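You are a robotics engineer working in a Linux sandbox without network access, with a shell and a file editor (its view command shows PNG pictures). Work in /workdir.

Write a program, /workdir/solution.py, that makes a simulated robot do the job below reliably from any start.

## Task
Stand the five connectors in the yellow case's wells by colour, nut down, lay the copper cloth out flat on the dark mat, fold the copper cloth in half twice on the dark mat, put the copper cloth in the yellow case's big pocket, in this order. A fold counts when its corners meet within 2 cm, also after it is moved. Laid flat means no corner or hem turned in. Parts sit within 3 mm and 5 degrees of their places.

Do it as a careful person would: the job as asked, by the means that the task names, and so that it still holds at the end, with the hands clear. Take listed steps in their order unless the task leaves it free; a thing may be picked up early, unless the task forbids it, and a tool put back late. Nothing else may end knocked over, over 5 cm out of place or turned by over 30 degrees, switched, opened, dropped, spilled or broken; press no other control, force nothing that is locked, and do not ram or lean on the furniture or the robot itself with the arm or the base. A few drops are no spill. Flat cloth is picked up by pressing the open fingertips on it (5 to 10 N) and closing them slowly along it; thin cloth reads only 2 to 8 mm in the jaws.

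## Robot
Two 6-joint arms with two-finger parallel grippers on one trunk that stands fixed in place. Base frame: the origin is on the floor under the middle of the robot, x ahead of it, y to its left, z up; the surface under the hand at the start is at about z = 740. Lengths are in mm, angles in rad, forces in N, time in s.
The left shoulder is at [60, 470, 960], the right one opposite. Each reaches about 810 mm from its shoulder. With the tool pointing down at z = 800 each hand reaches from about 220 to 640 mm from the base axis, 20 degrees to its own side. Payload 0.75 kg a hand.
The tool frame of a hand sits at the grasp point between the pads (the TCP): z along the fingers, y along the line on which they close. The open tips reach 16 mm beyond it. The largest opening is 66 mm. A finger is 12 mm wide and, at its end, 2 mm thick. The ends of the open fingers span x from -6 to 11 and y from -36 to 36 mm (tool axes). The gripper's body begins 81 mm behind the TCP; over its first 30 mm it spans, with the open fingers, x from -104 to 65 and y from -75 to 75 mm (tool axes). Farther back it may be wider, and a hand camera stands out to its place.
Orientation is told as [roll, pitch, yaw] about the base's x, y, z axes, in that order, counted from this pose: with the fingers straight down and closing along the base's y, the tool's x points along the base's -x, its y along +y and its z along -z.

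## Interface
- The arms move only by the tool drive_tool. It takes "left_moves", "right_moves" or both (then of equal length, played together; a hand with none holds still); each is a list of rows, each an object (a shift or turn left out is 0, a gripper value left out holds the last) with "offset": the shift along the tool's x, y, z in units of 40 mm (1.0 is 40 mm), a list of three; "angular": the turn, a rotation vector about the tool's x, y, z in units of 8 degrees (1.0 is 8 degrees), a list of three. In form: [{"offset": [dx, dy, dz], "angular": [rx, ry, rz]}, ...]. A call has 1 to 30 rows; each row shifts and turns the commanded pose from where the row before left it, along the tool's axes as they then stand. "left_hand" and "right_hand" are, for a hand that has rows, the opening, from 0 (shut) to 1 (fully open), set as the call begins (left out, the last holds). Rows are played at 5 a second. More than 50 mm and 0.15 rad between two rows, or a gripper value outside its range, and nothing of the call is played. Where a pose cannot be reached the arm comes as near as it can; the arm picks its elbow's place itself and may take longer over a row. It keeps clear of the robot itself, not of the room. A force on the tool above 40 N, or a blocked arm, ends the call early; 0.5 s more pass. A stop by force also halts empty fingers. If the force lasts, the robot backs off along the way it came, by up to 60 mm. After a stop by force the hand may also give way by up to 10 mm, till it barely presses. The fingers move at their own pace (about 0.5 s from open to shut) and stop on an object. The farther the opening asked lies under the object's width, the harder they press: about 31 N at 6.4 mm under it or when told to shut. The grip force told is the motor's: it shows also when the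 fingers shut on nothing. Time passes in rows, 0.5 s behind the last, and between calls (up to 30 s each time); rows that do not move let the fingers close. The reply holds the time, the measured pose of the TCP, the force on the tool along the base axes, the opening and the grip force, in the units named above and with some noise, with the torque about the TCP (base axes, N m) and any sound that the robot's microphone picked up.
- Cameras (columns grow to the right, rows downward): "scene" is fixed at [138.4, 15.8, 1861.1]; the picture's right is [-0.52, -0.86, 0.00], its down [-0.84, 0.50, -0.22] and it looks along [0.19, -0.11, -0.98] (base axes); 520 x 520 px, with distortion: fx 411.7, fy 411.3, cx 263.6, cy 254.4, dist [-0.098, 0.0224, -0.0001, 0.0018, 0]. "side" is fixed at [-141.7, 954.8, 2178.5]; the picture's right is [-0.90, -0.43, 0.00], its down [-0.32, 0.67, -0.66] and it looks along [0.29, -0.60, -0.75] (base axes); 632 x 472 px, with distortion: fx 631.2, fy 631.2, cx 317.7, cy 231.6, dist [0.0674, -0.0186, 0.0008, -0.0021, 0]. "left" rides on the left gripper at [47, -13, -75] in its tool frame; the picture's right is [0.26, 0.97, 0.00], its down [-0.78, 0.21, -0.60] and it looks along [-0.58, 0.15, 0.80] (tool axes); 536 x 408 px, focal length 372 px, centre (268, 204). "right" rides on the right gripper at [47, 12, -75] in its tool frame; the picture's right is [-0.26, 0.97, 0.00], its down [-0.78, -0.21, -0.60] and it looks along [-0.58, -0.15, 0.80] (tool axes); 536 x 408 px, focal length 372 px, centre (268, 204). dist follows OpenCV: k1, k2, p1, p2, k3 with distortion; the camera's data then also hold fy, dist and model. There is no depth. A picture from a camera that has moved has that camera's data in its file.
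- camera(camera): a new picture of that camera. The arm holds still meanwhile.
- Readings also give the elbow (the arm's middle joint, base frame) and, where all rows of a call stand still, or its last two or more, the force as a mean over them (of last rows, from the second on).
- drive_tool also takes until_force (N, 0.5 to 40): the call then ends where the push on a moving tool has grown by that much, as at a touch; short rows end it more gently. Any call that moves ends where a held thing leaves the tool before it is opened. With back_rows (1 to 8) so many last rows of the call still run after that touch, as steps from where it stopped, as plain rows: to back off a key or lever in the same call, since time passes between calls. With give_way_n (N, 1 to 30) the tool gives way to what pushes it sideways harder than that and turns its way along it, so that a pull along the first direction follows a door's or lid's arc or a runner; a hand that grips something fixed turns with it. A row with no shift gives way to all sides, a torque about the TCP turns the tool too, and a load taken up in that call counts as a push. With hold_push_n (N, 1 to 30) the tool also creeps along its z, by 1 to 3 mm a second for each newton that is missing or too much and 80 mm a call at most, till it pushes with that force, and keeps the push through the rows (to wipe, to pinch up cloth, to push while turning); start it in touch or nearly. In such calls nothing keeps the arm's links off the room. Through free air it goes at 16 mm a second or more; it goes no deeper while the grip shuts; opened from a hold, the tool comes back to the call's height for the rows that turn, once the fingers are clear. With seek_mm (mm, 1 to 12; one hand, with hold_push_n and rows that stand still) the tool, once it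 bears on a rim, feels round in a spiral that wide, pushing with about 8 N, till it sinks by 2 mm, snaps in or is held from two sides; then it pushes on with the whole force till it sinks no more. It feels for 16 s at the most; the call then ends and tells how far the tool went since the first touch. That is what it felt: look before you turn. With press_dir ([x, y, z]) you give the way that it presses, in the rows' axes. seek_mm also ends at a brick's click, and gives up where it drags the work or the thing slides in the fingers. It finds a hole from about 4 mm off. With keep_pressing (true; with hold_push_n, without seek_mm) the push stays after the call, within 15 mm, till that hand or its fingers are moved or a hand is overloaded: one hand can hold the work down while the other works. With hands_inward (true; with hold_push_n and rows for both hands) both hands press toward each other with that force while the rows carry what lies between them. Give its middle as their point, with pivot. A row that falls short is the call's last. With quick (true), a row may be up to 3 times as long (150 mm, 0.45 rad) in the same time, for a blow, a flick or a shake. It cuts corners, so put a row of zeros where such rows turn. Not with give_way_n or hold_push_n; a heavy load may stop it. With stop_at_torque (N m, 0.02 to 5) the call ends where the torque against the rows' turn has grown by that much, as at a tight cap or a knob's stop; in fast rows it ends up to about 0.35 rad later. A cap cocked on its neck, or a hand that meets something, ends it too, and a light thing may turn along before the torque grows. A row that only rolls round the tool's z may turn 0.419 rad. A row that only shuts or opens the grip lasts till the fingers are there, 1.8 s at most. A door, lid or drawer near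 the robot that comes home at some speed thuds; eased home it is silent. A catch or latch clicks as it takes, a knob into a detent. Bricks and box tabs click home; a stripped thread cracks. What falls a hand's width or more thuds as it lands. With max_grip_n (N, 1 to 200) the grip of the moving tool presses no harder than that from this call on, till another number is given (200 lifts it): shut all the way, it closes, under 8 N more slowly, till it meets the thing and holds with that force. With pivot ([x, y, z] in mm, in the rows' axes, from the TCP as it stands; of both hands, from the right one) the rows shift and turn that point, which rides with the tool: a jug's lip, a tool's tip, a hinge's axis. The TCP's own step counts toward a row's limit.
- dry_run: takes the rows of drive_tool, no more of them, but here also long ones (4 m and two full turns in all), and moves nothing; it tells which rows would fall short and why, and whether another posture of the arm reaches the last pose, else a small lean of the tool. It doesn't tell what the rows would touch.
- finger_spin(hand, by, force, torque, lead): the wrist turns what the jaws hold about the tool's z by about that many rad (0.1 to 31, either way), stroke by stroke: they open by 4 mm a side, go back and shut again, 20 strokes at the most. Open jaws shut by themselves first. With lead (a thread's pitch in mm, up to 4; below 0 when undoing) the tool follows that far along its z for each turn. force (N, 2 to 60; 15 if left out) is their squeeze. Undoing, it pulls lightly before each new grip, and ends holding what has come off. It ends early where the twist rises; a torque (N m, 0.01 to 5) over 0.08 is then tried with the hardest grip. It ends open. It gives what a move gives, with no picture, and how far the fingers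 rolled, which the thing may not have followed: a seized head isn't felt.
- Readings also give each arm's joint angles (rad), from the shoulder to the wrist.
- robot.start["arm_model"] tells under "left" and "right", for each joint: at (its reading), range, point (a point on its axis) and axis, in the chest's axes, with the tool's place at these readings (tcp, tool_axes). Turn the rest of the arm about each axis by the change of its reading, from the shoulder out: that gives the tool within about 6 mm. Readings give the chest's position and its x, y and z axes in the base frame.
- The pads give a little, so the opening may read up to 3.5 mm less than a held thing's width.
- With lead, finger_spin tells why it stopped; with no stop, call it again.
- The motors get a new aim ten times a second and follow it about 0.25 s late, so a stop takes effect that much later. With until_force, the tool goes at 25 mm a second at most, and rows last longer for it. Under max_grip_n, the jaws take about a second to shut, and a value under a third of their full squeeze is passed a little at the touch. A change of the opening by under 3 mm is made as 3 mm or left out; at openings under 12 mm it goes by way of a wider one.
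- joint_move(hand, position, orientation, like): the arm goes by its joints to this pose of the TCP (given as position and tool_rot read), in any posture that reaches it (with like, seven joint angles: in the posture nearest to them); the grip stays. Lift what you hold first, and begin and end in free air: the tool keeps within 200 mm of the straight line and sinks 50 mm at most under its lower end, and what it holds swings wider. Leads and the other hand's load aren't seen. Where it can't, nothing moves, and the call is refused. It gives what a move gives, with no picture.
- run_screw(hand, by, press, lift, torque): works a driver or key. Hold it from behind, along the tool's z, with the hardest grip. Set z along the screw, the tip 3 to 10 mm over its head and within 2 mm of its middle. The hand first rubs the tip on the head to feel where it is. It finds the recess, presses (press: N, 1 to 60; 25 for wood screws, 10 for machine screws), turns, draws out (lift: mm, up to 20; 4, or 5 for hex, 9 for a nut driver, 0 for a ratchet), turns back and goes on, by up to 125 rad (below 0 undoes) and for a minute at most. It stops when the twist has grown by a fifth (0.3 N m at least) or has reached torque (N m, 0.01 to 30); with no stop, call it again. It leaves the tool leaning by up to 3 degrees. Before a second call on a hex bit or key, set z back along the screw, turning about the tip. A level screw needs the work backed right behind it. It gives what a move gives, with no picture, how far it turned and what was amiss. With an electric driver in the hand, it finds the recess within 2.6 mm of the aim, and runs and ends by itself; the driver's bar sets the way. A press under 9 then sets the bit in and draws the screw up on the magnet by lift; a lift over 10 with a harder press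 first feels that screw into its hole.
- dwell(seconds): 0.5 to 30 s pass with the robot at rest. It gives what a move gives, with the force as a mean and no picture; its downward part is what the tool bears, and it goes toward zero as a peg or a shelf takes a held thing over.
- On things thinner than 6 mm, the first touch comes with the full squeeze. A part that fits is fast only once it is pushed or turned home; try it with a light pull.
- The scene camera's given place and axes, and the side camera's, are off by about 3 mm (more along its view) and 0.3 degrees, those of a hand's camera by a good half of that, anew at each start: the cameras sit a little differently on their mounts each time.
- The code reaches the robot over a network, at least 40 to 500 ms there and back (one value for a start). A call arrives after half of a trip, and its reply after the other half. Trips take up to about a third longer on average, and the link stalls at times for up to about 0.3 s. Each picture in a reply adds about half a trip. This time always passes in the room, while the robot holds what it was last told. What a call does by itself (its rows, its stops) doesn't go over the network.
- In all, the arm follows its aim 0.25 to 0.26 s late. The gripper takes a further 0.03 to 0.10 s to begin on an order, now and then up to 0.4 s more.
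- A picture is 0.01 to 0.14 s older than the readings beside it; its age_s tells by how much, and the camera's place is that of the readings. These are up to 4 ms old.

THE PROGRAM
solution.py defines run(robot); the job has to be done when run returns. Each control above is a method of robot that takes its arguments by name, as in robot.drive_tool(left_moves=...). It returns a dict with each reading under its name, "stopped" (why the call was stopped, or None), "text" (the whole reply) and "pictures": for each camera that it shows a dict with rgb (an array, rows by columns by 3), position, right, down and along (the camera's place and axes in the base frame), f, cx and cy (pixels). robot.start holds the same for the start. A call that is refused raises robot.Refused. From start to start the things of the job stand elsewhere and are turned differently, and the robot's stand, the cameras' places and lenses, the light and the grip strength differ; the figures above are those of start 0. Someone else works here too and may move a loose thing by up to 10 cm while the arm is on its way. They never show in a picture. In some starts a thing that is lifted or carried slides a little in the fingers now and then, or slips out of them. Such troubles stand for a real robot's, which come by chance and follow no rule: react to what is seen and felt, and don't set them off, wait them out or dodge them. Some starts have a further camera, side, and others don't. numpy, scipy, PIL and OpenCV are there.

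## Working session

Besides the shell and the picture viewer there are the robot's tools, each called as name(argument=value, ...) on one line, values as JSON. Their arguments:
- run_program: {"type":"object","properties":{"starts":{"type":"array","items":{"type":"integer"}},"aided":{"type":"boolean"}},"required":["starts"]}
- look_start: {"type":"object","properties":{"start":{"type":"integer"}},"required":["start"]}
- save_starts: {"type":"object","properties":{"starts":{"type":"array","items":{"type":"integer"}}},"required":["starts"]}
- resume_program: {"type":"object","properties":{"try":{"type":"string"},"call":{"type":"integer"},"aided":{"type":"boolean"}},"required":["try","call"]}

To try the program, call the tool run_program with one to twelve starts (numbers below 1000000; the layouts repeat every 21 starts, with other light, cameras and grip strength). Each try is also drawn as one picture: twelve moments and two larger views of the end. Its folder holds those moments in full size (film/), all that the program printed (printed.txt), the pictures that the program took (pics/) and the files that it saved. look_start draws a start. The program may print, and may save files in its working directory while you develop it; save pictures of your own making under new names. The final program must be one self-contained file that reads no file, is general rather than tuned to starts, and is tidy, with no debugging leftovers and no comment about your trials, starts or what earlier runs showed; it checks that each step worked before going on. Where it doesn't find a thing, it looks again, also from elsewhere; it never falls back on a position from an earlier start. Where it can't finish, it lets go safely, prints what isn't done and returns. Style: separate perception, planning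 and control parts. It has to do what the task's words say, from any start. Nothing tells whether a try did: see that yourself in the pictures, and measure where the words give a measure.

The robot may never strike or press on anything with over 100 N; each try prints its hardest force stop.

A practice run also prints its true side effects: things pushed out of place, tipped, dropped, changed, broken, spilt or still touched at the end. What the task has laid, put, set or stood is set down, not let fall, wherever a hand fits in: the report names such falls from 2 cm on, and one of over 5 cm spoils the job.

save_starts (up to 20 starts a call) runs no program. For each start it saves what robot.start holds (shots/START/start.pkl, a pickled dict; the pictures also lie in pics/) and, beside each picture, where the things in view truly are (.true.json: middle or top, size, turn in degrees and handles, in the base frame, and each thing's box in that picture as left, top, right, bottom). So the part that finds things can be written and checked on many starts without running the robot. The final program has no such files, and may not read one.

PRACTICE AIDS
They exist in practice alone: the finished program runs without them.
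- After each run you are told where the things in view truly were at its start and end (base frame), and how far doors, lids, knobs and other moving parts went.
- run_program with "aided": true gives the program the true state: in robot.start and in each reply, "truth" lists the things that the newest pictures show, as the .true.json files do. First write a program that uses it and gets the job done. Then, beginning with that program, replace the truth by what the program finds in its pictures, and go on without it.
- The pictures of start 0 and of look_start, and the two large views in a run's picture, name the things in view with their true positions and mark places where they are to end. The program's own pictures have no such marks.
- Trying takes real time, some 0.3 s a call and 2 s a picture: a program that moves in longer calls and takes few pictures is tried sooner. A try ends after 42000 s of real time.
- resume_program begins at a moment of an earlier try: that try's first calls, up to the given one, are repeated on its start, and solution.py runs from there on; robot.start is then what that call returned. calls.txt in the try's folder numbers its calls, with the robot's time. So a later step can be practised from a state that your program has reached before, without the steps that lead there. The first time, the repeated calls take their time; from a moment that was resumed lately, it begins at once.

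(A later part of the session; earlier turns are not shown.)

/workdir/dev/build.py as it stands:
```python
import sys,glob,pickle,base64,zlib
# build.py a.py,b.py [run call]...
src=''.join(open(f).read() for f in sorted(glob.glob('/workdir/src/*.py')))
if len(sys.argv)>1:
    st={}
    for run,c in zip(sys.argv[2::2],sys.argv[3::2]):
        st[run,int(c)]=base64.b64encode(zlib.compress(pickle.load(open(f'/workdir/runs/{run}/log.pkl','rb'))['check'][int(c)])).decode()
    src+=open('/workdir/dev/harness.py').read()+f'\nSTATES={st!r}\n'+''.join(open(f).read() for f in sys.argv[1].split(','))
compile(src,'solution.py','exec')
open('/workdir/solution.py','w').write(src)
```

```bash
cd /workdir/src; cat 80_cloth.py
```

```text
# ======================================================================================
# Control: the cloth
# ======================================================================================

SIDE = {"left": 1, "right": -1}
SLOW_GRIP, FIRM_GRIP = 7.8, 25.0
SLOW_JAW_STEP = 1.65
SAME_FACE, OTHER_FACE = 1, -1


class Pinch:
    """A way to pinch up an edge: the inner finger stands on cloth of that bulk, the outer one sweeps the mat.

    depth is how far the middle between the open fingers lies inside the edge.
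    """

    def __init__(self, gap, depth, push, bulk=0.0, most_tilt=0.0):
        self.gap, self.depth, self.push, self.bulk, self.most_tilt = gap, depth, push, bulk, most_tilt

    def tilt(self, gap):
        """The tilt that keeps the outer finger down at that opening."""
        return min(np.arcsin(min(1.0, self.bulk / max(gap, 1.0))), self.most_tilt) + 1.5 * DEG

    def sweep(self, gap, outer, count):
        """Rows that keep the inner fingertip still while the fingers close. outer: the sign of the way outward."""
        def about_inner(opening):
            return frame(np.eye(3), (0, -outer * opening / 2, TIP))

        frames = [np.eye(4)]
        for k in range(1, count + 1):
            opening = max(0.0, gap - 2 * SLOW_JAW_STEP * k)
            roll = twist(np.r_[outer * (self.tilt(opening) - self.tilt(gap)), 0, 0, 0, 0, 0])
            frames.append(about_inner(gap + 6) @ roll @ np.linalg.inv(about_inner(opening)))
        return steps_through(frames)


# Pinches that are tried one after another till one holds.
ONE_LAYER = [Pinch(38, 12, 5), Pinch(46, 16, 5), Pinch(56, 21, 6)]
FOUR_LAYERS = [Pinch(48, 11, 6, 6.5, 0.33), Pinch(60, 18, 7, 6.5, 0.33)]
# Ridge pinches: opening, push.
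RIDGES = [(42, 7), (46, 8.5)]
CREASE_RIDGES = [(44, 8.5), (46, 10)]


def in_reach(poses):
    if any(p is None for p in poses.values()):
        raise Setback("the cloth is out of reach")
    return poses


class Hold:
    """How a hand holds a tip: its yaw and lean at the pinch, the way to its outer finger, where on
    the flat cloth the fingertips are, counted from the tip, and which face is to come up."""

    SLIP = 3.5

    def __init__(self, p, gap, tip):
        self.yaw, self.lean, self.face = p[3], p[4:], SAME_FACE
        self.outer = left_of(way(p[3])) * np.sign(left_of(way(p[3])) @ tip.outward)
        self.skew = wrap(heading(self.outer) - heading(tip.outward))
        offset = moved(frame_of(p), TIP * UP)[:2] - (gap / 2 - self.SLIP) * self.outer - tip.xy
        self.depth, self.aside = -offset @ tip.outward, offset @ left_of(tip.outward)

    def place(self, tip):
        """Where the fingertips are when the held tip lies there."""
        return tip.xy - self.depth * tip.outward + self.face * self.aside * left_of(tip.outward)

    def turn(self, outward):
        """The turn of the hand after which the held tip lies that way."""
        return wrap(heading(self.face * turned(outward, self.face * self.skew)) - heading(self.outer))


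class Handling:
    """Takes, carries and lays the cloth."""

    # The fingers let go low and tilted outward: a tip that was bent upright would stay raised.
    LAY_TILT, LAY_HEIGHT = 0.6, 17.0
    CREEP = 1.0

    def __init__(self, job):
        self.job, self.rig, self.arms = job, job.rig, job.rig.arms
        self.held = {}

    def shape(self):
        return self.job.first_seen(Shape.seen_in, "cloth", [hand for hand in HANDS if hand not in self.held])

    def floor(self, hand, xy=None):
        """The height at which this hand meets what lies under the cloth."""
        z = MAT_Z if xy is None else support_z(xy, self.job.mat, self.job.case)
        return z + self.job.touch[HANDS.index(hand)]

    def holds(self, hand):
        return 0.9 < self.rig.gap(hand) < 20

    def tips(self, hand):
        return moved(self.rig.tool(hand), TIP * UP)

    def move(self, stations, **options):
        """Leads the hands through stations (hand: pose)."""
        stopped = self.rig.glide({hand: [station[hand] for station in stations] for hand in stations[0]}, **options)
        if stopped and stopped != OUT_OF_REACH:
            raise Setback(stopped)

    def carry(self, stations, **options):
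        self.move(stations, **options)
        if not all(self.holds(hand) for hand in stations[0]):
            raise Setback("the cloth has left the fingers")

    def hover(self, poses):
        """Brings the open hands to these poses from above."""
        over = {hand: self.arms[hand].reaching(p[:2], 870, p[3], p[4:]) for hand, p in poses.items()}
        near = all(norm(self.rig.pose(hand)[:2] - p[:2]) < 75 for hand, p in poses.items())
        self.move([over] * (not near) + [poses], pace=25 if near else 45, gaps=dict.fromkeys(poses, FULL_GAP), rest=1)

    def pinch_poses(self, spots, pinch):
        return in_reach({hand: pinch_pose(self.arms[hand], tip.flat(), self.floor(hand, tip.xy) + pinch.bulk / 2,
                                          pinch.depth, pinch.tilt(pinch.gap)) for hand, tip in spots.items()})

    def locate(self, spots, poses):
        """Looks at each tip from two places over its pinch."""
        views = {hand: [] for hand in spots}
        for inward in (50, 0):
            self.hover({hand: backed(poses[hand], 50) - np.r_[inward * tip.outward + 14 * way(poses[hand][3]), 0, 0, 0, 0]
                        for hand, tip in spots.items()})
            for hand in spots:
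                views[hand].append(self.rig.look(hand))
        found = {hand: tip_in_space(*views[hand], tip, self.floor(hand, tip.xy), 32) for hand, tip in spots.items()}
        if None in found.values():
            raise Setback("a corner is not where it was")
        return found

    def take(self, spots, pinches=ONE_LAYER, aimed=True):
        """Pinches a tip with each hand; if aimed, where the hand's camera shows it."""
        spots, waiting = dict(spots), list(spots)
        for pinch in pinches:
            if aimed:
                seeking = {hand: spots[hand] for hand in waiting}
                spots.update(self.locate(seeking, self.pinch_poses(seeking, pinch)))
            poses = self.pinch_poses({hand: spots[hand] for hand in waiting}, pinch)
            self.hover({hand: backed(p, 42) for hand, p in poses.items()})
            self.rig.descend(poses, [30, 20], backed)
            for hand in waiting if aimed else []:
                seen = tip_near(self.rig.look(hand), spots[hand], self.floor(hand, spots[hand].xy), 10) or spots[hand]
                poses[hand][:2] += seen.xy - spots[hand].xy
                spots[hand] = seen
            self.touch_down(poses, pinch.gap, pinch.push)
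            self.held.update({hand: Hold(self.rig.pose(hand), pinch.gap, spots[hand].flat()) for hand in waiting})
            self.shut(waiting, pinch.push, pinch)
            waiting = self.empty_handed(waiting)
            if not waiting:
                return spots
        raise Setback("the fingers get no hold on the cloth")

    def ridge_poses(self, spots, lean=0.0):
        return in_reach({hand: ridge_pose(self.arms[hand], spot, self.floor(hand, spot.xy), lean)
                         for hand, spot in spots.items()})

    def take_ridges(self, spots, lean=0.0, ridges=RIDGES):
        """Pinches a ridge of the upper layer with each hand, with as much cloth from either side."""
        waiting = list(spots)
        for gap, push in ridges:
            poses = self.ridge_poses({hand: spots[hand] for hand in waiting}, lean)
            self.rig.descend(poses, [30, 20], backed)
            self.touch_down(poses, gap, push)
            self.held.update({hand: Hold(self.rig.pose(hand), gap, spots[hand]) for hand in waiting})
            self.shut(waiting, push)
            waiting = self.empty_handed(waiting)
            if not waiting:
                return
        raise Setback("the fingers get no hold on the cloth")

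    def empty_handed(self, hands):
        """Opens and lifts those of the hands that have shut on nothing. Gives them."""
        empty = [hand for hand in hands if not self.holds(hand)]
        if empty:
            self.rig.still(empty, 1, gaps=dict.fromkeys(empty, 20))
            self.move([self.lift_off(empty, 40)])
        return empty

    def touch_down(self, poses, gap, push):
        """Presses the open fingertips down at these poses. Under the load they creep away from the shoulder."""
        rig = self.rig
        poses = {hand: p - np.r_[self.CREEP * way(self.arms[hand].bearing(p)), 0, 0, 0, 0] for hand, p in poses.items()}
        for height in (12, 10, 9):
            rig.descend(poses, [height], gaps=dict.fromkeys(poses, gap))
            if all(norm(rig.pose(hand)[:2] - p[:2]) < 2.5 for hand, p in poses.items()):
                break
        rig.descend(poses, [3, -2])
        for _ in range(3):
            rig.still(poses, 4, hold_push_n=push)
            heights = {hand: rig.pose(hand)[2] - p[2] for hand, p in poses.items()}
            if max(heights.values()) < 6:
                break
        for hand, height in heights.items():
            self.job.touch[HANDS.index(hand)] += 0.3 * np.clip(height, -3, 3)

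    def shut(self, hands, push, pinch=None):
        """Closes slowly; with the hands at rest, or moving as a pinch at an edge calls for."""
        count = int(max(self.rig.gap(hand) for hand in hands) / 2 / SLOW_JAW_STEP) + 4
        rows = dict.fromkeys(hands, [np.zeros(6)] * count)
        for hand in hands if pinch else []:
            outer = np.sign(self.rig.tool(hand)[:2, 1] @ self.held[hand].outer)
            rows[hand] = pinch.sweep(self.rig.gap(hand), outer, count)
        shut = dict.fromkeys(hands, 0)
        self.rig.drive(rows, gaps=shut, hold_push_n=push, max_grip_n=SLOW_GRIP)
        self.rig.still(hands, 2, gaps=shut, hold_push_n=push, max_grip_n=FIRM_GRIP)

    def station(self, places, height, turns, leans=None):
        """Poses with the fingertips that high over the mat, each hand turned from its yaw at the pinch."""
        poses = {}
        for hand, xy in places.items():
            arm = self.arms[hand]
            yaw = np.clip(self.held[hand].yaw + turns[hand], arm.bearing(xy) - 2.3, arm.bearing(xy) + 2.3)
            poses[hand] = arm.reaching(xy, self.floor(hand) + height, yaw, leans[hand] if leans else (0.0, 0.0))
        return poses

    def over(self, targets, height, tilt=0.0, shift=(0.0, 0.0)):
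        """Poses that have the held tips over their targets."""
        return self.station({hand: self.held[hand].place(tip) + shift for hand, tip in targets.items()}, height,
                            {hand: self.held[hand].turn(tip.outward) for hand, tip in targets.items()},
                            {hand: -tilt * tip.outward for hand, tip in targets.items()})

    def lift_off(self, hands, height=30):
        return {hand: raised(self.rig.pose(hand), height) for hand in hands}

    def release(self, poses, gap=22):
        """Comes down to the poses, opens and draws the fingers back, so that nothing is taken along."""
        self.rig.descend(poses, [12, 5, 0])
        self.rig.still(poses, 1, gaps=dict.fromkeys(poses, gap))
        away = {hand: withdrawn(p, 40) for hand, p in poses.items()}
        self.move([away, {hand: raised(p, 30) for hand, p in away.items()}], pace=12)
        for hand in poses:
            del self.held[hand]

    def let_go(self):
        """Lowers whatever the hands still hold to the mat, and opens them."""
        holding = [hand for hand in self.held if self.holds(hand)]
        places = {hand: self.tips(hand)[:2] for hand in holding}
        if any(self.tips(hand)[2] > MAT_Z + 40 for hand in holding):
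            middle = np.mean(list(places.values()), 0)
            shift = np.clip((420, self.job.mat[1] / 2) - middle, -400, 400)
            turns = dict.fromkeys(holding, 0.0)
            places = {hand: xy + shift for hand, xy in places.items()}
            height = max(self.tips(hand)[2] for hand in holding) - MAT_Z
            self.rig.glide({hand: [self.station({hand: xy}, z, turns)[hand] for z in (max(height, 130), 30)]
                            for hand, xy in places.items()}, pace=20)
        self.rig.still(HANDS, 2, gaps=dict.fromkeys(HANDS, 40))
        self.held = {}


class Spreading(Handling):
    """Lays the cloth out flat."""

    EDGE_HEIGHT = 40.0
    # A roll is this long only if it hangs from a corner.
    FULL_ROLL = 365.0

    def fetch(self, shape):
        """Takes the cloth by its middle, wherever it is, and lays it in a heap on the left of the mat."""
        spot = shape.core()
        hand = min(HANDS, key=lambda hand: norm(spot - self.arms[hand].shoulder[:2]))
        spots = {hand: Tip(spot, spot - self.arms[hand].shoulder[:2])}
        self.hover({hand: backed(self.ridge_poses(spots)[hand], 60)})
        self.take_ridges(spots)
        heap = np.array([380.0, 30.0 + 90 * (hand == "left")])
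        self.carry([self.lift_off([hand]), self.station({hand: spot}, 340, {hand: 0.0}),
                    self.station({hand: heap + (0, 60)}, 340, {hand: 0.0})], pace=25)
        self.release(self.station({hand: heap}, 45, {hand: 0.0}), 40)

    def open_out(self, shape):
        """From a heap by way of a roll and a triangle, which show the corners one after the other."""
        tip = best_tip(self.arms["left"], shape)
        for tries_left in (2, 1, 0):
            self.take({"left": tip})
            self.draw_out(shape.middle)
            shape = self.shape()
            tip = shape.farthest((0.0, -1.0))
            if norm(tip.xy - self.tips("left")[:2]) > self.FULL_ROLL or not tries_left:
                break
            self.release({"left": raised(self.rig.pose("left"), MAT_Z + self.LAY_HEIGHT - self.tips("left")[2])})
        self.take({"right": tip})
        corner = self.lay_triangle()
        neighbours = [tip for tip in self.shape().tips()
                      if -55 < norm(tip.xy - corner.xy) - CLOTH_SIDE < 35 and tip.xy[0] < corner.xy[0] - 120]
        if not neighbours:
            raise Setback("no second corner shows")
        self.take({"left": neighbours[0]})
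        self.lay_by_edge()

    def draw_out(self, start):
        """Hangs the cloth from the left hand and draws it out to the left: a corner ends up as its tail."""
        x, hold, leftward = max(340, self.job.mat[0] - 125), self.held["left"], way(np.pi / 2)
        yaw_as_it_lay, hold.face = hold.yaw + hold.turn(leftward), OTHER_FACE
        if abs(yaw_as_it_lay) < abs(hold.yaw + hold.turn(leftward)):
            hold.face = SAME_FACE

        def station(xy, height, share=1.0):
            return self.station({"left": xy}, height, {"left": share * hold.turn(leftward)})

        self.carry([self.lift_off(["left"]), station(start, 250, 0.4), station((x + 20, 180), 475, 0.8),
                    station((x, -75), 470)], pace=30, rest=4)
        self.carry([station((x, y), height) for y, height in ((-55, 390), (95, 250), (300, 60), (385, 30))], pace=24)

    def lay_triangle(self):
        """Lifts the roll by both ends and lays it so that its loose corners point to the robot.

        The right hand keeps its corner. Gives where that lies.
        """
        half = norm(self.tips("left") - self.tips("right")) / 2 - 2
        middle = np.array([545, self.job.mat[1] / 2 + 50])
        ends = {hand: Tip(middle, (0, SIDE[hand])).inside(-half - self.held[hand].depth) for hand in HANDS}

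        def over(shift, height, tilt=0.0):
            return self.over(ends, height, tilt, shift)

        self.carry([self.lift_off(HANDS), over((-205, 80), 170), over((-250, 0), 290)], pace=24, rest=4)
        self.carry([over((-235, 0), 215), over((-45, 0), 50, 0.3), over((0, 0), 26, 0.5)], pace=20)
        self.release(self.over({"left": ends["left"]}, self.LAY_HEIGHT, self.LAY_TILT))
        return ends["right"]

    def lay_again(self, shape):
        corners = shape.corners()
        spots = self.take(best_edge(self.arms, zip(corners, corners[1:] + corners[:1]), shape))
        for hold in self.held.values():
            hold.face = OTHER_FACE if turns_over(spots, shape) else SAME_FACE
        self.lay_by_edge()

    def lay_by_edge(self):
        """Hangs the cloth from two neighbouring corners and lays it toward the robot, its far hem dragging."""
        middle = cloth_place(self.job.mat)
        targets = {hand: Tip(middle + (-CLOTH_SIDE / 2, SIDE[hand] * CLOTH_SIDE / 2), (-1, SIDE[hand])) for hand in HANDS}

        def over(run, height, tilt=0.0):
            return self.over(targets, height, tilt, (run, 0))

        start, first = self.lift_off(HANDS), over(200, 300)
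        half_way = {hand: (start[hand] + first[hand]) / 2 for hand in HANDS}
        self.carry([start, half_way, first, over(300, 345)], pace=25, rest=2)
        self.carry([over(run, height) for run, height in ((240, 270), (150, 215), (40, 215), (10, 345))], pace=28)
        farthest = min(370, self.job.mat[0] + MAT_HALF - targets["left"].xy[0] - 18)
        self.carry([over(farthest, 340)], pace=25, rest=4)
        height = self.EDGE_HEIGHT
        steps = (farthest - 35, 285), (235, 262), (130, 190), (45, 55 + height, 0.2), (14, 17 + height, 0.45)
        self.carry([over(*step) for step in steps], pace=20)
        self.release(over(0, height, self.LAY_TILT))

    def smooth(self, shape):
        """One hand holds the cloth down, while the other one flattens what is turned in or up on its side."""
        for hand, other in (HANDS, HANDS[::-1]):
            dents = [dent for dent in shape.dents(MOST_DENT) if SIDE[hand] * (dent.xy[1] - shape.middle[1]) > 0]
            if dents:
                self.pin_down(other, shape.middle + (0, 100 * SIDE[other]))
            for dent in dents:
                self.brush(hand, dent)

    def pin_down(self, hand, xy):
        """Presses the cloth to the mat there with one hand, while the other one makes room."""
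        other = HANDS[1 - HANDS.index(hand)]
        pin = self.arms[hand].reaching(xy, self.floor(hand), self.arms[hand].bearing(xy))
        aside = (xy[0] - 60, xy[1] + 260 * SIDE[other])
        waiting = self.arms[other].reaching(aside, self.floor(other) + 70, self.arms[other].bearing(aside))
        lifted = {hand: self.lift_off([hand], 45 * (self.tips(hand)[2] < 850))[hand] for hand in HANDS}
        self.move([lifted, {hand: raised(pin, 50), other: waiting}], pace=40, gaps=dict.fromkeys(HANDS, 8))
        self.rig.descend({hand: pin}, [25, 10, 0])
        self.rig.still([hand], 4, hold_push_n=8, keep_pressing=True)

    def brush(self, hand, dent):
        """Passes outward just above the cloth, which turns a flap back, and presses the flap down."""
        arm = self.arms[hand]
        yaw = arm.bearing(dent.xy) + wrap(heading(dent.outward) - arm.bearing(dent.xy), np.pi / 2)

        def over(run, height):
            return {hand: arm.reaching(dent.xy + run * dent.outward, self.floor(hand) + height, yaw)}

        runs = np.linspace(-dent.flaw - 24, dent.flaw - 5, 4)
        self.move([over(runs[0] - 14, 45)], pace=35)
        self.rig.descend(over(runs[0] - 7, 0), [25, 12])
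        for run in runs:
            self.rig.settle(over(run, 4))
        self.rig.settle(over(runs[-1], -1))
        self.rig.still([hand], 4, hold_push_n=3)
        self.move([self.lift_off([hand], 45)], pace=25)


class Folding(Handling):
    """Folds the flat cloth twice and puts it into the pocket.

    For a fold the hands lift the cloth by the line of the crease, so that its halves hang
    side by side, and lay them down together.
    """

    # The way down: how far the hands are short of their landing, their height, the share of their tilt.
    DRAPE = [(202, 164, 0.0), (182, 140, 0.0), (130, 112, 0.0), (65, 70, 0.3), (15, 30, 0.8), (0, 12, 1.0)]
    # On a bared hem the fingers stand with their outer edges; later they lean on to make room for the far hand.
    ON_EDGE = 0.42
    LEANING_BACK = np.array([0.74, 0.0])
    PEEL = 18.0
    TOW_PINCHES = STOW_PINCHES = FOUR_LAYERS

    def find_hems(self, hems, lean=0.0, pinch=None):
        """The hems as the hands' cameras show them from over their pinches."""
        poses = self.pinch_poses(hems, pinch) if pinch else self.ridge_poses(hems, lean)
        self.hover({hand: backed(p, 42) for hand, p in poses.items()})
        found = {hand: hem_near(self.rig.look(hand), hem, self.floor(hand)) for hand, hem in hems.items()}
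        if None in found.values():
            raise Setback("a hem is not where it was")
        return found

    def peel(self, hem):
        """Slides the upper layer back from the open hem, for a pinch takes one layer only."""
        start, finish = (self.ridge_poses({"left": hem.inside(depth)}, self.ON_EDGE) for depth in (9, 9 + self.PEEL))
        self.rig.descend(start, [30, 20], backed)
        self.touch_down(start, 42, 5)
        self.rig.slide("left", start["left"], finish["left"], 5)
        self.move([self.lift_off(["left"], 30)], pace=30)

    def take_lower_layer(self, hem):
        """The left hand takes the lower layer at the open hem, on which the upper one then rides, and leans back."""
        def station(xy, height):
            return self.station({"left": xy}, height, {"left": 0.0}, {"left": self.held["left"].lean})

        self.peel(self.find_hems({"left": hem}, self.ON_EDGE)["left"])
        for _ in range(3):
            hem = self.find_hems({"left": hem}, self.ON_EDGE)["left"]
            self.take_ridges({"left": hem.inside(5.5)}, self.ON_EDGE)
            xy = self.tips("left")[:2]
            self.held["left"].lean = self.LEANING_BACK
            self.carry([station(xy, 24)], pace=12)
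            self.rig.settle(station(xy, 27))
            if not lies_at(self.rig.look("left"), hem, self.floor("left")):
                return
            self.release(station(xy - 12 * hem.outward, 8), 42)
        raise Setback("the fingers get no hold on the lower layer")

    def drape(self, ends, trailing, tilts, aside=0.0):
        """Lifts the cloth and lays it so that it trails behind the hands, which come in from aside."""
        turns = dict.fromkeys(ends, 0.0)

        def station(places, height, share):
            leans = {hand: self.held[hand].lean + share * np.array(tilts[hand]) for hand in ends}
            return self.station(places, height, turns, leans)

        def over(run, height, share):
            shift = run * trailing + aside * np.clip((run - 130) / 70, 0, 1) * left_of(trailing)
            return station({hand: xy + shift for hand, xy in ends.items()}, height, share)

        hanging, *sinking, landed = (over(*step) for step in self.DRAPE)
        lifted = station({hand: self.tips(hand)[:2] for hand in ends}, 178, 0.0)
        self.carry([self.lift_off(ends, 25), lifted, hanging], pace=16, rest=3)
        self.carry(sinking, pace=16)
        self.release(landed)

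    def halve(self, shape):
        """The first fold: its crease comes to lie across the mat, away from the robot."""
        right, _, left, _ = side_middles(shape.frame())
        hems = self.find_hems({"left": left, "right": right})
        self.take_ridges({hand: hem.inside(10) for hand, hem in hems.items()})
        half = norm(self.tips("left") - self.tips("right")) / 2 + 1
        middle = strip_place(self.job.mat)
        self.drape({hand: middle + (0, SIDE[hand] * half) for hand in HANDS}, way(np.pi), dict.fromkeys(HANDS, (-0.3, 0)))

    def quarter(self, shape):
        """The second fold: its crease comes to lie toward the case."""
        _, far, _, near = side_middles(shape.frame())
        self.take_lower_layer(near)
        self.take_ridges({"right": self.find_hems({"right": far})["right"].inside(13)}, ridges=CREASE_RIDGES)
        span = norm(self.tips("left") - self.tips("right")) + 1
        end = packet_place(self.job.case)
        self.drape({"left": end, "right": end + (span, 0)}, way(np.pi / 2), {"left": (-0.3, 0.3), "right": (0, 0.28)}, end[0] - 320)

    def take_packet(self, shape, forward, pinches):
        """Takes the packet by the middle of its last fold, where no layer can be missed.

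        Gives a function for the poses in which that fold faces forward.
        """
        def station(xy, height, tilt=0.0):
            return self.station({"right": xy}, height, {"right": self.held["right"].turn(forward)},
                                {"right": -tilt * forward})

        self.take(self.find_hems({"right": side_middles(shape.frame())[0]}, pinch=pinches[0]), pinches, aimed=False)
        return station

    def square_up(self, shape):
        """Tows the packet over the mat with its fold raised, so that its layers pull straight."""
        entry = pocket_entry(self.job.case)
        station = self.take_packet(shape, entry.outward, self.TOW_PINCHES)
        start = self.tips("right")[:2]
        end = start + np.clip((entry.inside(88).xy - start) * (0.3, 1), -150, 40)
        path = [station(start + share * (end - start), height) for share, height in ((0.3, 68), (0.65, 72))]
        self.carry([self.lift_off(["right"], 25), *path, station(end - 14 * entry.outward, 32, 0.2)], pace=12)
        self.release(station(end, 14, 0.3), 30)

    def stow(self, shape):
        """Tows the packet into the pocket."""
        self.job.find_landmarks()
        entry = pocket_entry(self.job.case)
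        inward = entry.outward
        station = self.take_packet(shape, inward, self.STOW_PINCHES)
        start = self.tips("right")[:2]

        def beyond_wall(run, height, tilt=0.0):
            return station(entry.xy + run * inward + 10 * np.clip(1 - run / 150, 0, 1) * left_of(inward), height, tilt)

        way_left = (entry.xy - start) @ inward
        run_up = [station(start + 0.4 * (entry.xy - start), 45)] * int(way_left > 60)
        over_wall = [beyond_wall(run, height) for run, height in ((-20, 72), (40, 70), (100, 55)) if run > 15 - way_left]
        self.carry([self.lift_off(["right"], 25), *run_up, *over_wall, beyond_wall(172, 28)], pace=12)
        self.release(beyond_wall(182, 16, 0.3), 30)
```

```bash
cd /workdir/src; cat 90_packing.py; cat ../dev/e43.py; cat ../dev/c7.py
```

```text
class Packing:
    """Looks at the cloth and takes the step that its state calls for, till it lies folded in the pocket."""

    MOST_STEPS = 24
    FOLD_SLACK = 13.0

    def __init__(self, job):
        self.job, self.spreading, self.folding = job, Spreading(job), Folding(job)
        self.history = []

    def last(self, *steps):
        return bool(self.history) and self.history[-1] in steps

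    def twice(self, step):
        return self.history[-2:] == [step] * 2

    def next_step(self, shape):
        """What to do with cloth of that shape; None if it is packed."""
        spreading, folding, half = self.spreading, self.folding, CLOTH_SIDE / 2
        if self.last(folding.stow) and beyond_pocket(shape, self.job.case) < 6:
            return None
        if self.last(folding.square_up, folding.stow) and measures(shape, half, half, self.FOLD_SLACK + 15):
            return folding.stow
        if self.last(folding.quarter, folding.square_up) and measures(shape, half, half, 35):
            if not self.twice(folding.square_up):
                return folding.square_up
        if self.last(folding.halve, folding.quarter) and measures(shape, half, CLOTH_SIDE, self.FOLD_SLACK):
            return folding.quarter
        if is_square(shape) and lies_ready(shape, self.job.mat):
            if not shape.dents(MOST_CURL if self.last(spreading.smooth) else MOST_DENT):
                return folding.halve
            if not self.last(spreading.smooth):
                return spreading.smooth
        if shape.share > 0.68:
            return spreading.lay_again
        stuck = self.twice(spreading.open_out) or self.last(folding.halve, folding.quarter, folding.square_up, folding.stow)
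        return spreading.fetch if stuck or not best_tip(self.job.rig.arms["left"], shape) else spreading.open_out

    def run(self):
        """Gives whether the folded cloth lies in the pocket."""
        for _ in range(self.MOST_STEPS):
            shape = self.spreading.shape()
            step = self.next_step(shape)
            if step is None:
                return True
            self.history.append(step)
            try:
                step(shape)
            except Setback:
                step.__self__.let_go()
        return False


def do_job(job):
    """Gives what is not done."""
    job.survey()
    undone = [f"the {name} connector is not in its well" for name in Seating(job).run()]
    job.find_landmarks()
    if not Packing(job).run():
        undone.append("the cloth does not lie folded twice in the pocket")
    return undone


def run(robot):
    job = Job(robot)
    try:
        undone = do_job(job)
    except (Setback, robot.Refused) as trouble:
        undone = [f"the job was broken off: {trouble}"]
        job.rig.still(HANDS, 2, gaps=dict.fromkeys(HANDS, FULL_GAP))
    job.park(*HANDS)
    print("Not done: " + "; ".join(undone) if undone else "Done.")
def closeups(self,shape):
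    last=[s for s in ['x']+SUM if s[0] in 'DSLBFWGx'][-1]
    if last not in('F2','FQ','W') or SUM[-3]=='!' or not .2<shape.share<.33: return
    F=shape.frame(); h='right' if last=='W' else 'left'; arm=self.arms[h]; d=way(-np.pi/4); z=828 if last=='W' else 812
    try:
        for xy,zz,yaw,lean in [(F[3]-8*d,z,-np.pi/4,-.22*d),(F[3]-50*d,z+25*(last=='W'),-np.pi/4,(0,0))]+[((F[2]+F[3])/2+(0,-8),z+20,-np.pi/2 if h=='left' else -1.3,(0,.2))]*(last=='FQ'):
            self.move([{h:arm.reaching(xy,zz,yaw,lean)}],pace=45,rest=1,gaps={h:FULL_GAP}); self.rig.look(h)
        print('   [%d] closeup'%NCALL[0])
    except Setback as e: print('closeup',e)
_wrap(Handling,'shape',closeups)
def bite(b):
    g=48 if b>30 else 40
    return [Pinch(g,b-g/2,6,6.5,.33),Pinch(60,18,7,6.5,.33)]
def experiment(job):
    LIMIT[0]=600
    rng=np.random.default_rng(zlib.crc32(str([job.rig.readings[h+'_wrist_force'] for h in HANDS]).encode()))
    a,b=rng.choice([26,33]),rng.choice([17,24])
    Folding.TOW_PINCHES,Folding.STOW_PINCHES=bite(a),bite(b)
    SUM.append('b%d/%d:'%(a,b))
    try:
        job.survey(); print('mat',job.mat,'case',job.case)
        while True:
            P=Packing(job); SUM.append('END%d t%d|'%(P.run(),job.rig.readings['clock']))
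            if job.rig.readings['clock']>480: break
            try: P.spreading.fetch(Shape.seen_in(next(job.overviews())))
            except Setback: P.spreading.let_go()
    except TimeUp: SUM.append('TIME')
    finally: builtins.print(*SUM,'t%d'%job.rig.readings['clock'])

def I(a): return str(np.rint(a).astype(int).tolist()).replace(' ','')
def F1(a): return str(np.round(np.asarray(a,float),1).tolist()).replace(' ','')
def _fmt(a):
    if isinstance(a,Tip): return 'Tip(%s,%d,f%.0f)'%(I(a.xy),heading(a.outward)/DEG,a.flaw)
    if isinstance(a,Connector): return a.name
    if isinstance(a,dict): return '{'+' '.join(k[0]+':'+_fmt(v) for k,v in a.items())+'}'
    if isinstance(a,(Shape,list)) or callable(a): return ''
    if isinstance(a,np.ndarray): return I(a)
    return '%.2f'%a if isinstance(a,float) else str(a)
SUM=[]; LIMIT=[1e9]
class TimeUp(Exception): pass
def _wrap(cls,name,after=None,short=None,before=None):
    f=getattr(cls,name)
    def g(self,*a,**k):
        if short:
            if self.rig.readings['clock']>LIMIT[0]: raise TimeUp
            print('[%d] %s t=%d'%(NCALL[0],name.upper(),self.rig.readings['clock']),*[_fmt(x) for x in a]); SUM.append(short+(a[0].name[0] if a and isinstance(a[0],Connector) else ''))
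        if before: before(self,*a,**k)
        try: r=f(self,*a,**k)
        except Setback as e:
            if short and not hasattr(e,'told'): print('   [%d] SETBACK'%NCALL[0],e); SUM.append('!'); e.told=1
            raise
        if after: after(self,r,*a,**k)
        return r
    g.__name__=name
    setattr(cls,name,g)
def corners_now(job):
    t=cloth_truth(job)
    return np.array(t['own_corners'],float) if t else None
def meet(c,strip):
    D=norm(c[:,None]-c[None]); return np.sort(D,1)[:,1].max() if strip else D.max()
def _shape(self,shape):
    t=cloth_truth(self.job); F=shape.frame()
    c=np.array(t['own_corners']) if t else np.zeros((4,3))
    print('[%d] SHAPE %.3f/%s'%(NCALL[0],shape.share,t and t['lies_open']),'true',I(c))
    last=[s for s in ['x']+SUM if s[0] in 'DSLBFWGx'][-1]
    if shape.share>.68 or last[0] in 'FW': print('      frame',I(F),I(side_lengths(F)),[_fmt(d) for d in shape.dents(8)])
    SUM.append('%d'%(100*t['lies_open']) if t else '?')
    if last[0] in 'FW' and t:
        m=meet(c,t['lies_open']>.4); print('      MEET %.0f'%m,'beyond %.0f'%beyond_pocket(shape,self.job.case) if last=='W' else ''); SUM.append('(%.0f)'%m)
def _touch(self,r,poses,gap,push):
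    print('   [%d] touch %d'%(NCALL[0],gap),*['%s miss%s at%s yaw %.0f lean %.0f'%(h[0],I((self.rig.pose(h)-p)[:3]),I(self.tips(h)[:2]),p[3]/DEG,norm(p[4:])/DEG) for h,p in poses.items()])
def _shut(self,r,hands,push,*a,**k):
    c=''
    if isinstance(self,Folding):
        for h in hands: self.rig.look(h); c=corners_now(self.job)
    print('   [%d] gaps'%NCALL[0],[self.rig.gap(h) for h in hands],'at',[I(self.tips(h)-(0,0,744))+I(self.rig.pose(h)[4:]/DEG) for h in hands],'' if c is None or len(c)==0 else I(c))
def _take(self,r,*a,**k): print('   took',_fmt(r))
def _loc(self,r,spots,poses): print('   located',*['%s%s rise %.0f'%(h[0],I(r[h].xy-spots[h].xy),r[h].rise) for h in r])
def _hems(self,r,hems,*a,**k): c=corners_now(self.job); print('   [%d] hems'%NCALL[0],*[h[0]+I(r[h].xy-hems[h].xy) for h in r],'' if c is None else I(c))
def _prerel(self,poses,*a,**k):
    if isinstance(self,Folding):
        self.rig.look('left' if 'left' in poses else 'scene'); c=corners_now(self.job); print('   [%d] low'%NCALL[0],[I(self.tips(h)-(0,0,744)) for h in poses],'' if c is None else I(c))
_slide=Rig.slide
def slide(self,hand,start,finish,push):
    a=self.pose(hand)-start; _slide(self,hand,start,finish,push); print('   [%d] slid'%NCALL[0],hand[0],I(finish[:2]),'miss',I(a[:3]),I((self.pose(hand)-finish)[:3]))
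Rig.slide=slide
_wrap(Handling,'locate',_loc); _wrap(Folding,'find_hems',_hems); _wrap(Handling,'release',before=_prerel)
_wrap(Handling,'shape',_shape); _wrap(Handling,'touch_down',_touch); _wrap(Handling,'shut',_shut); _wrap(Handling,'take',_take)
for n,s in (('open_out','O'),('lay_again','A'),('draw_out','D'),('lay_triangle','S'),('lay_by_edge','L'),('smooth','B'),('fetch','G')): _wrap(Spreading,n,short=s)
for n,s in (('halve','F1'),('quarter','F2'),('square_up','FQ'),('stow','W')): _wrap(Folding,n,short=s)

def true_conn(job,c):
    for t in job.rig.readings.get('truth') or []:
        if t['name'].startswith(c.name): return t
def _round(self,r): print('   [%d] loose'%NCALL[0],{k:(I(w[:3,3]),'up' if w[2,2]>.9 else int(heading(-w[:2,2])/DEG),round(float(s),2)) for k,(w,s) in self.loose.items()},'seated',sorted(self.seated))
def _picked(self,r,c,gap,plan): p=self.rig.pose('right'); print('   [%d] picked'%NCALL[0],I(p[:3]),I(p[3:]/DEG),'gap',self.rig.gap('right'),'held',F1(self.held[:3,3]))
def _aim(self,r,c): print('   [%d] aim held'%NCALL[0],F1(self.held[:3,3]),I(self.held[:2,2]/DEG),'case',F1(self.job.case[:2]),'depth %.0f'%self.depth())
def _line(self,r,c,yaw): print('   [%d] mouth'%NCALL[0],F1((self.rig.pose('right')-r)[:3]),'yaw',int(yaw/DEG))
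def _press(self,r): print('   [%d] pressed depth %.1f'%(NCALL[0],self.depth())); SUM.extend(['p']*(not r))
def _carried(self,r,c,goal): print('   [%d] carried, low %.0f'%(NCALL[0],self.lowest(c,self.rig.pose('right'))))
def _seat(self,r,c): t=true_conn(self.job,c); print('   truth',t and (t['centre'],t.get('foot_top_z')),'well',I(self.well(c)))
_wrap(Seating,'look_round',_round); _wrap(Seating,'pick_up',_picked); _wrap(Seating,'aim',_aim); _wrap(Seating,'line_up',_line); _wrap(Seating,'press_home',_press); _wrap(Seating,'carry',_carried)
_wrap(Seating,'seat',_seat,short='s'); _wrap(Seating,'stand_up',short='u'); _wrap(Seating,'set_down',short='d')
_lies=lies_at
def lies_at(view,hem,z):
    r=_lies(view,hem,z); c=corners_now(JOB[0]); print('   [%d] lifted'%NCALL[0],I(moved(view.tool,TIP*UP)-(0,0,744)),'TOP ONLY' if r else 'lower held','' if c is None else I(c)); SUM.extend(['t']*int(r)); return r
_carry=Handling.carry
def carry(self,stations,**k):
    _carry(self,stations,**k)
    if isinstance(self,Folding) and k.get('rest')==3:
        self.rig.look('scene'); c=corners_now(self.job); print('   [%d] hanging'%NCALL[0],[I(self.tips(h)-(0,0,744)) for h in stations[0]],'' if c is None else I(c))
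Handling.carry=carry

_carry2=Handling.carry
def carry(self,stations,**k):
    if isinstance(self,Folding) and SUM[-1] in('FQ','W') and len(stations)>3:
        n=3 if SUM[-1]=='FQ' else len(stations)-2
        _carry2(self,stations[:n],**k); self.rig.look('scene'); c=corners_now(self.job); print('   [%d] towing'%NCALL[0],I(self.tips('right')-(0,0,744)),'' if c is None else I(c)); _carry2(self,stations[n:],**k)
    else: _carry2(self,stations,**k)
```

```bash
cd /workdir/dev; python3 build.py c7.py,e43.py && python3 lint.py 2>&1 | tail -20
```

```text
unused local stations __init__
unused local box corners
unused local middles side_middles
unused local pivot holding_poses
unused local chest __init__
unused local height descend
unused local bearing put_in
unused local inward locate
unused local shift let_go
unused local turns let_go
unused local height let_go
unused local corner open_out
unused local half lay_triangle
unused local middle lay_triangle
unused local middle lay_by_edge
unused local shift over
unused local half halve
unused local middle halve
attrs? set()
long lines 15 of 2321
```

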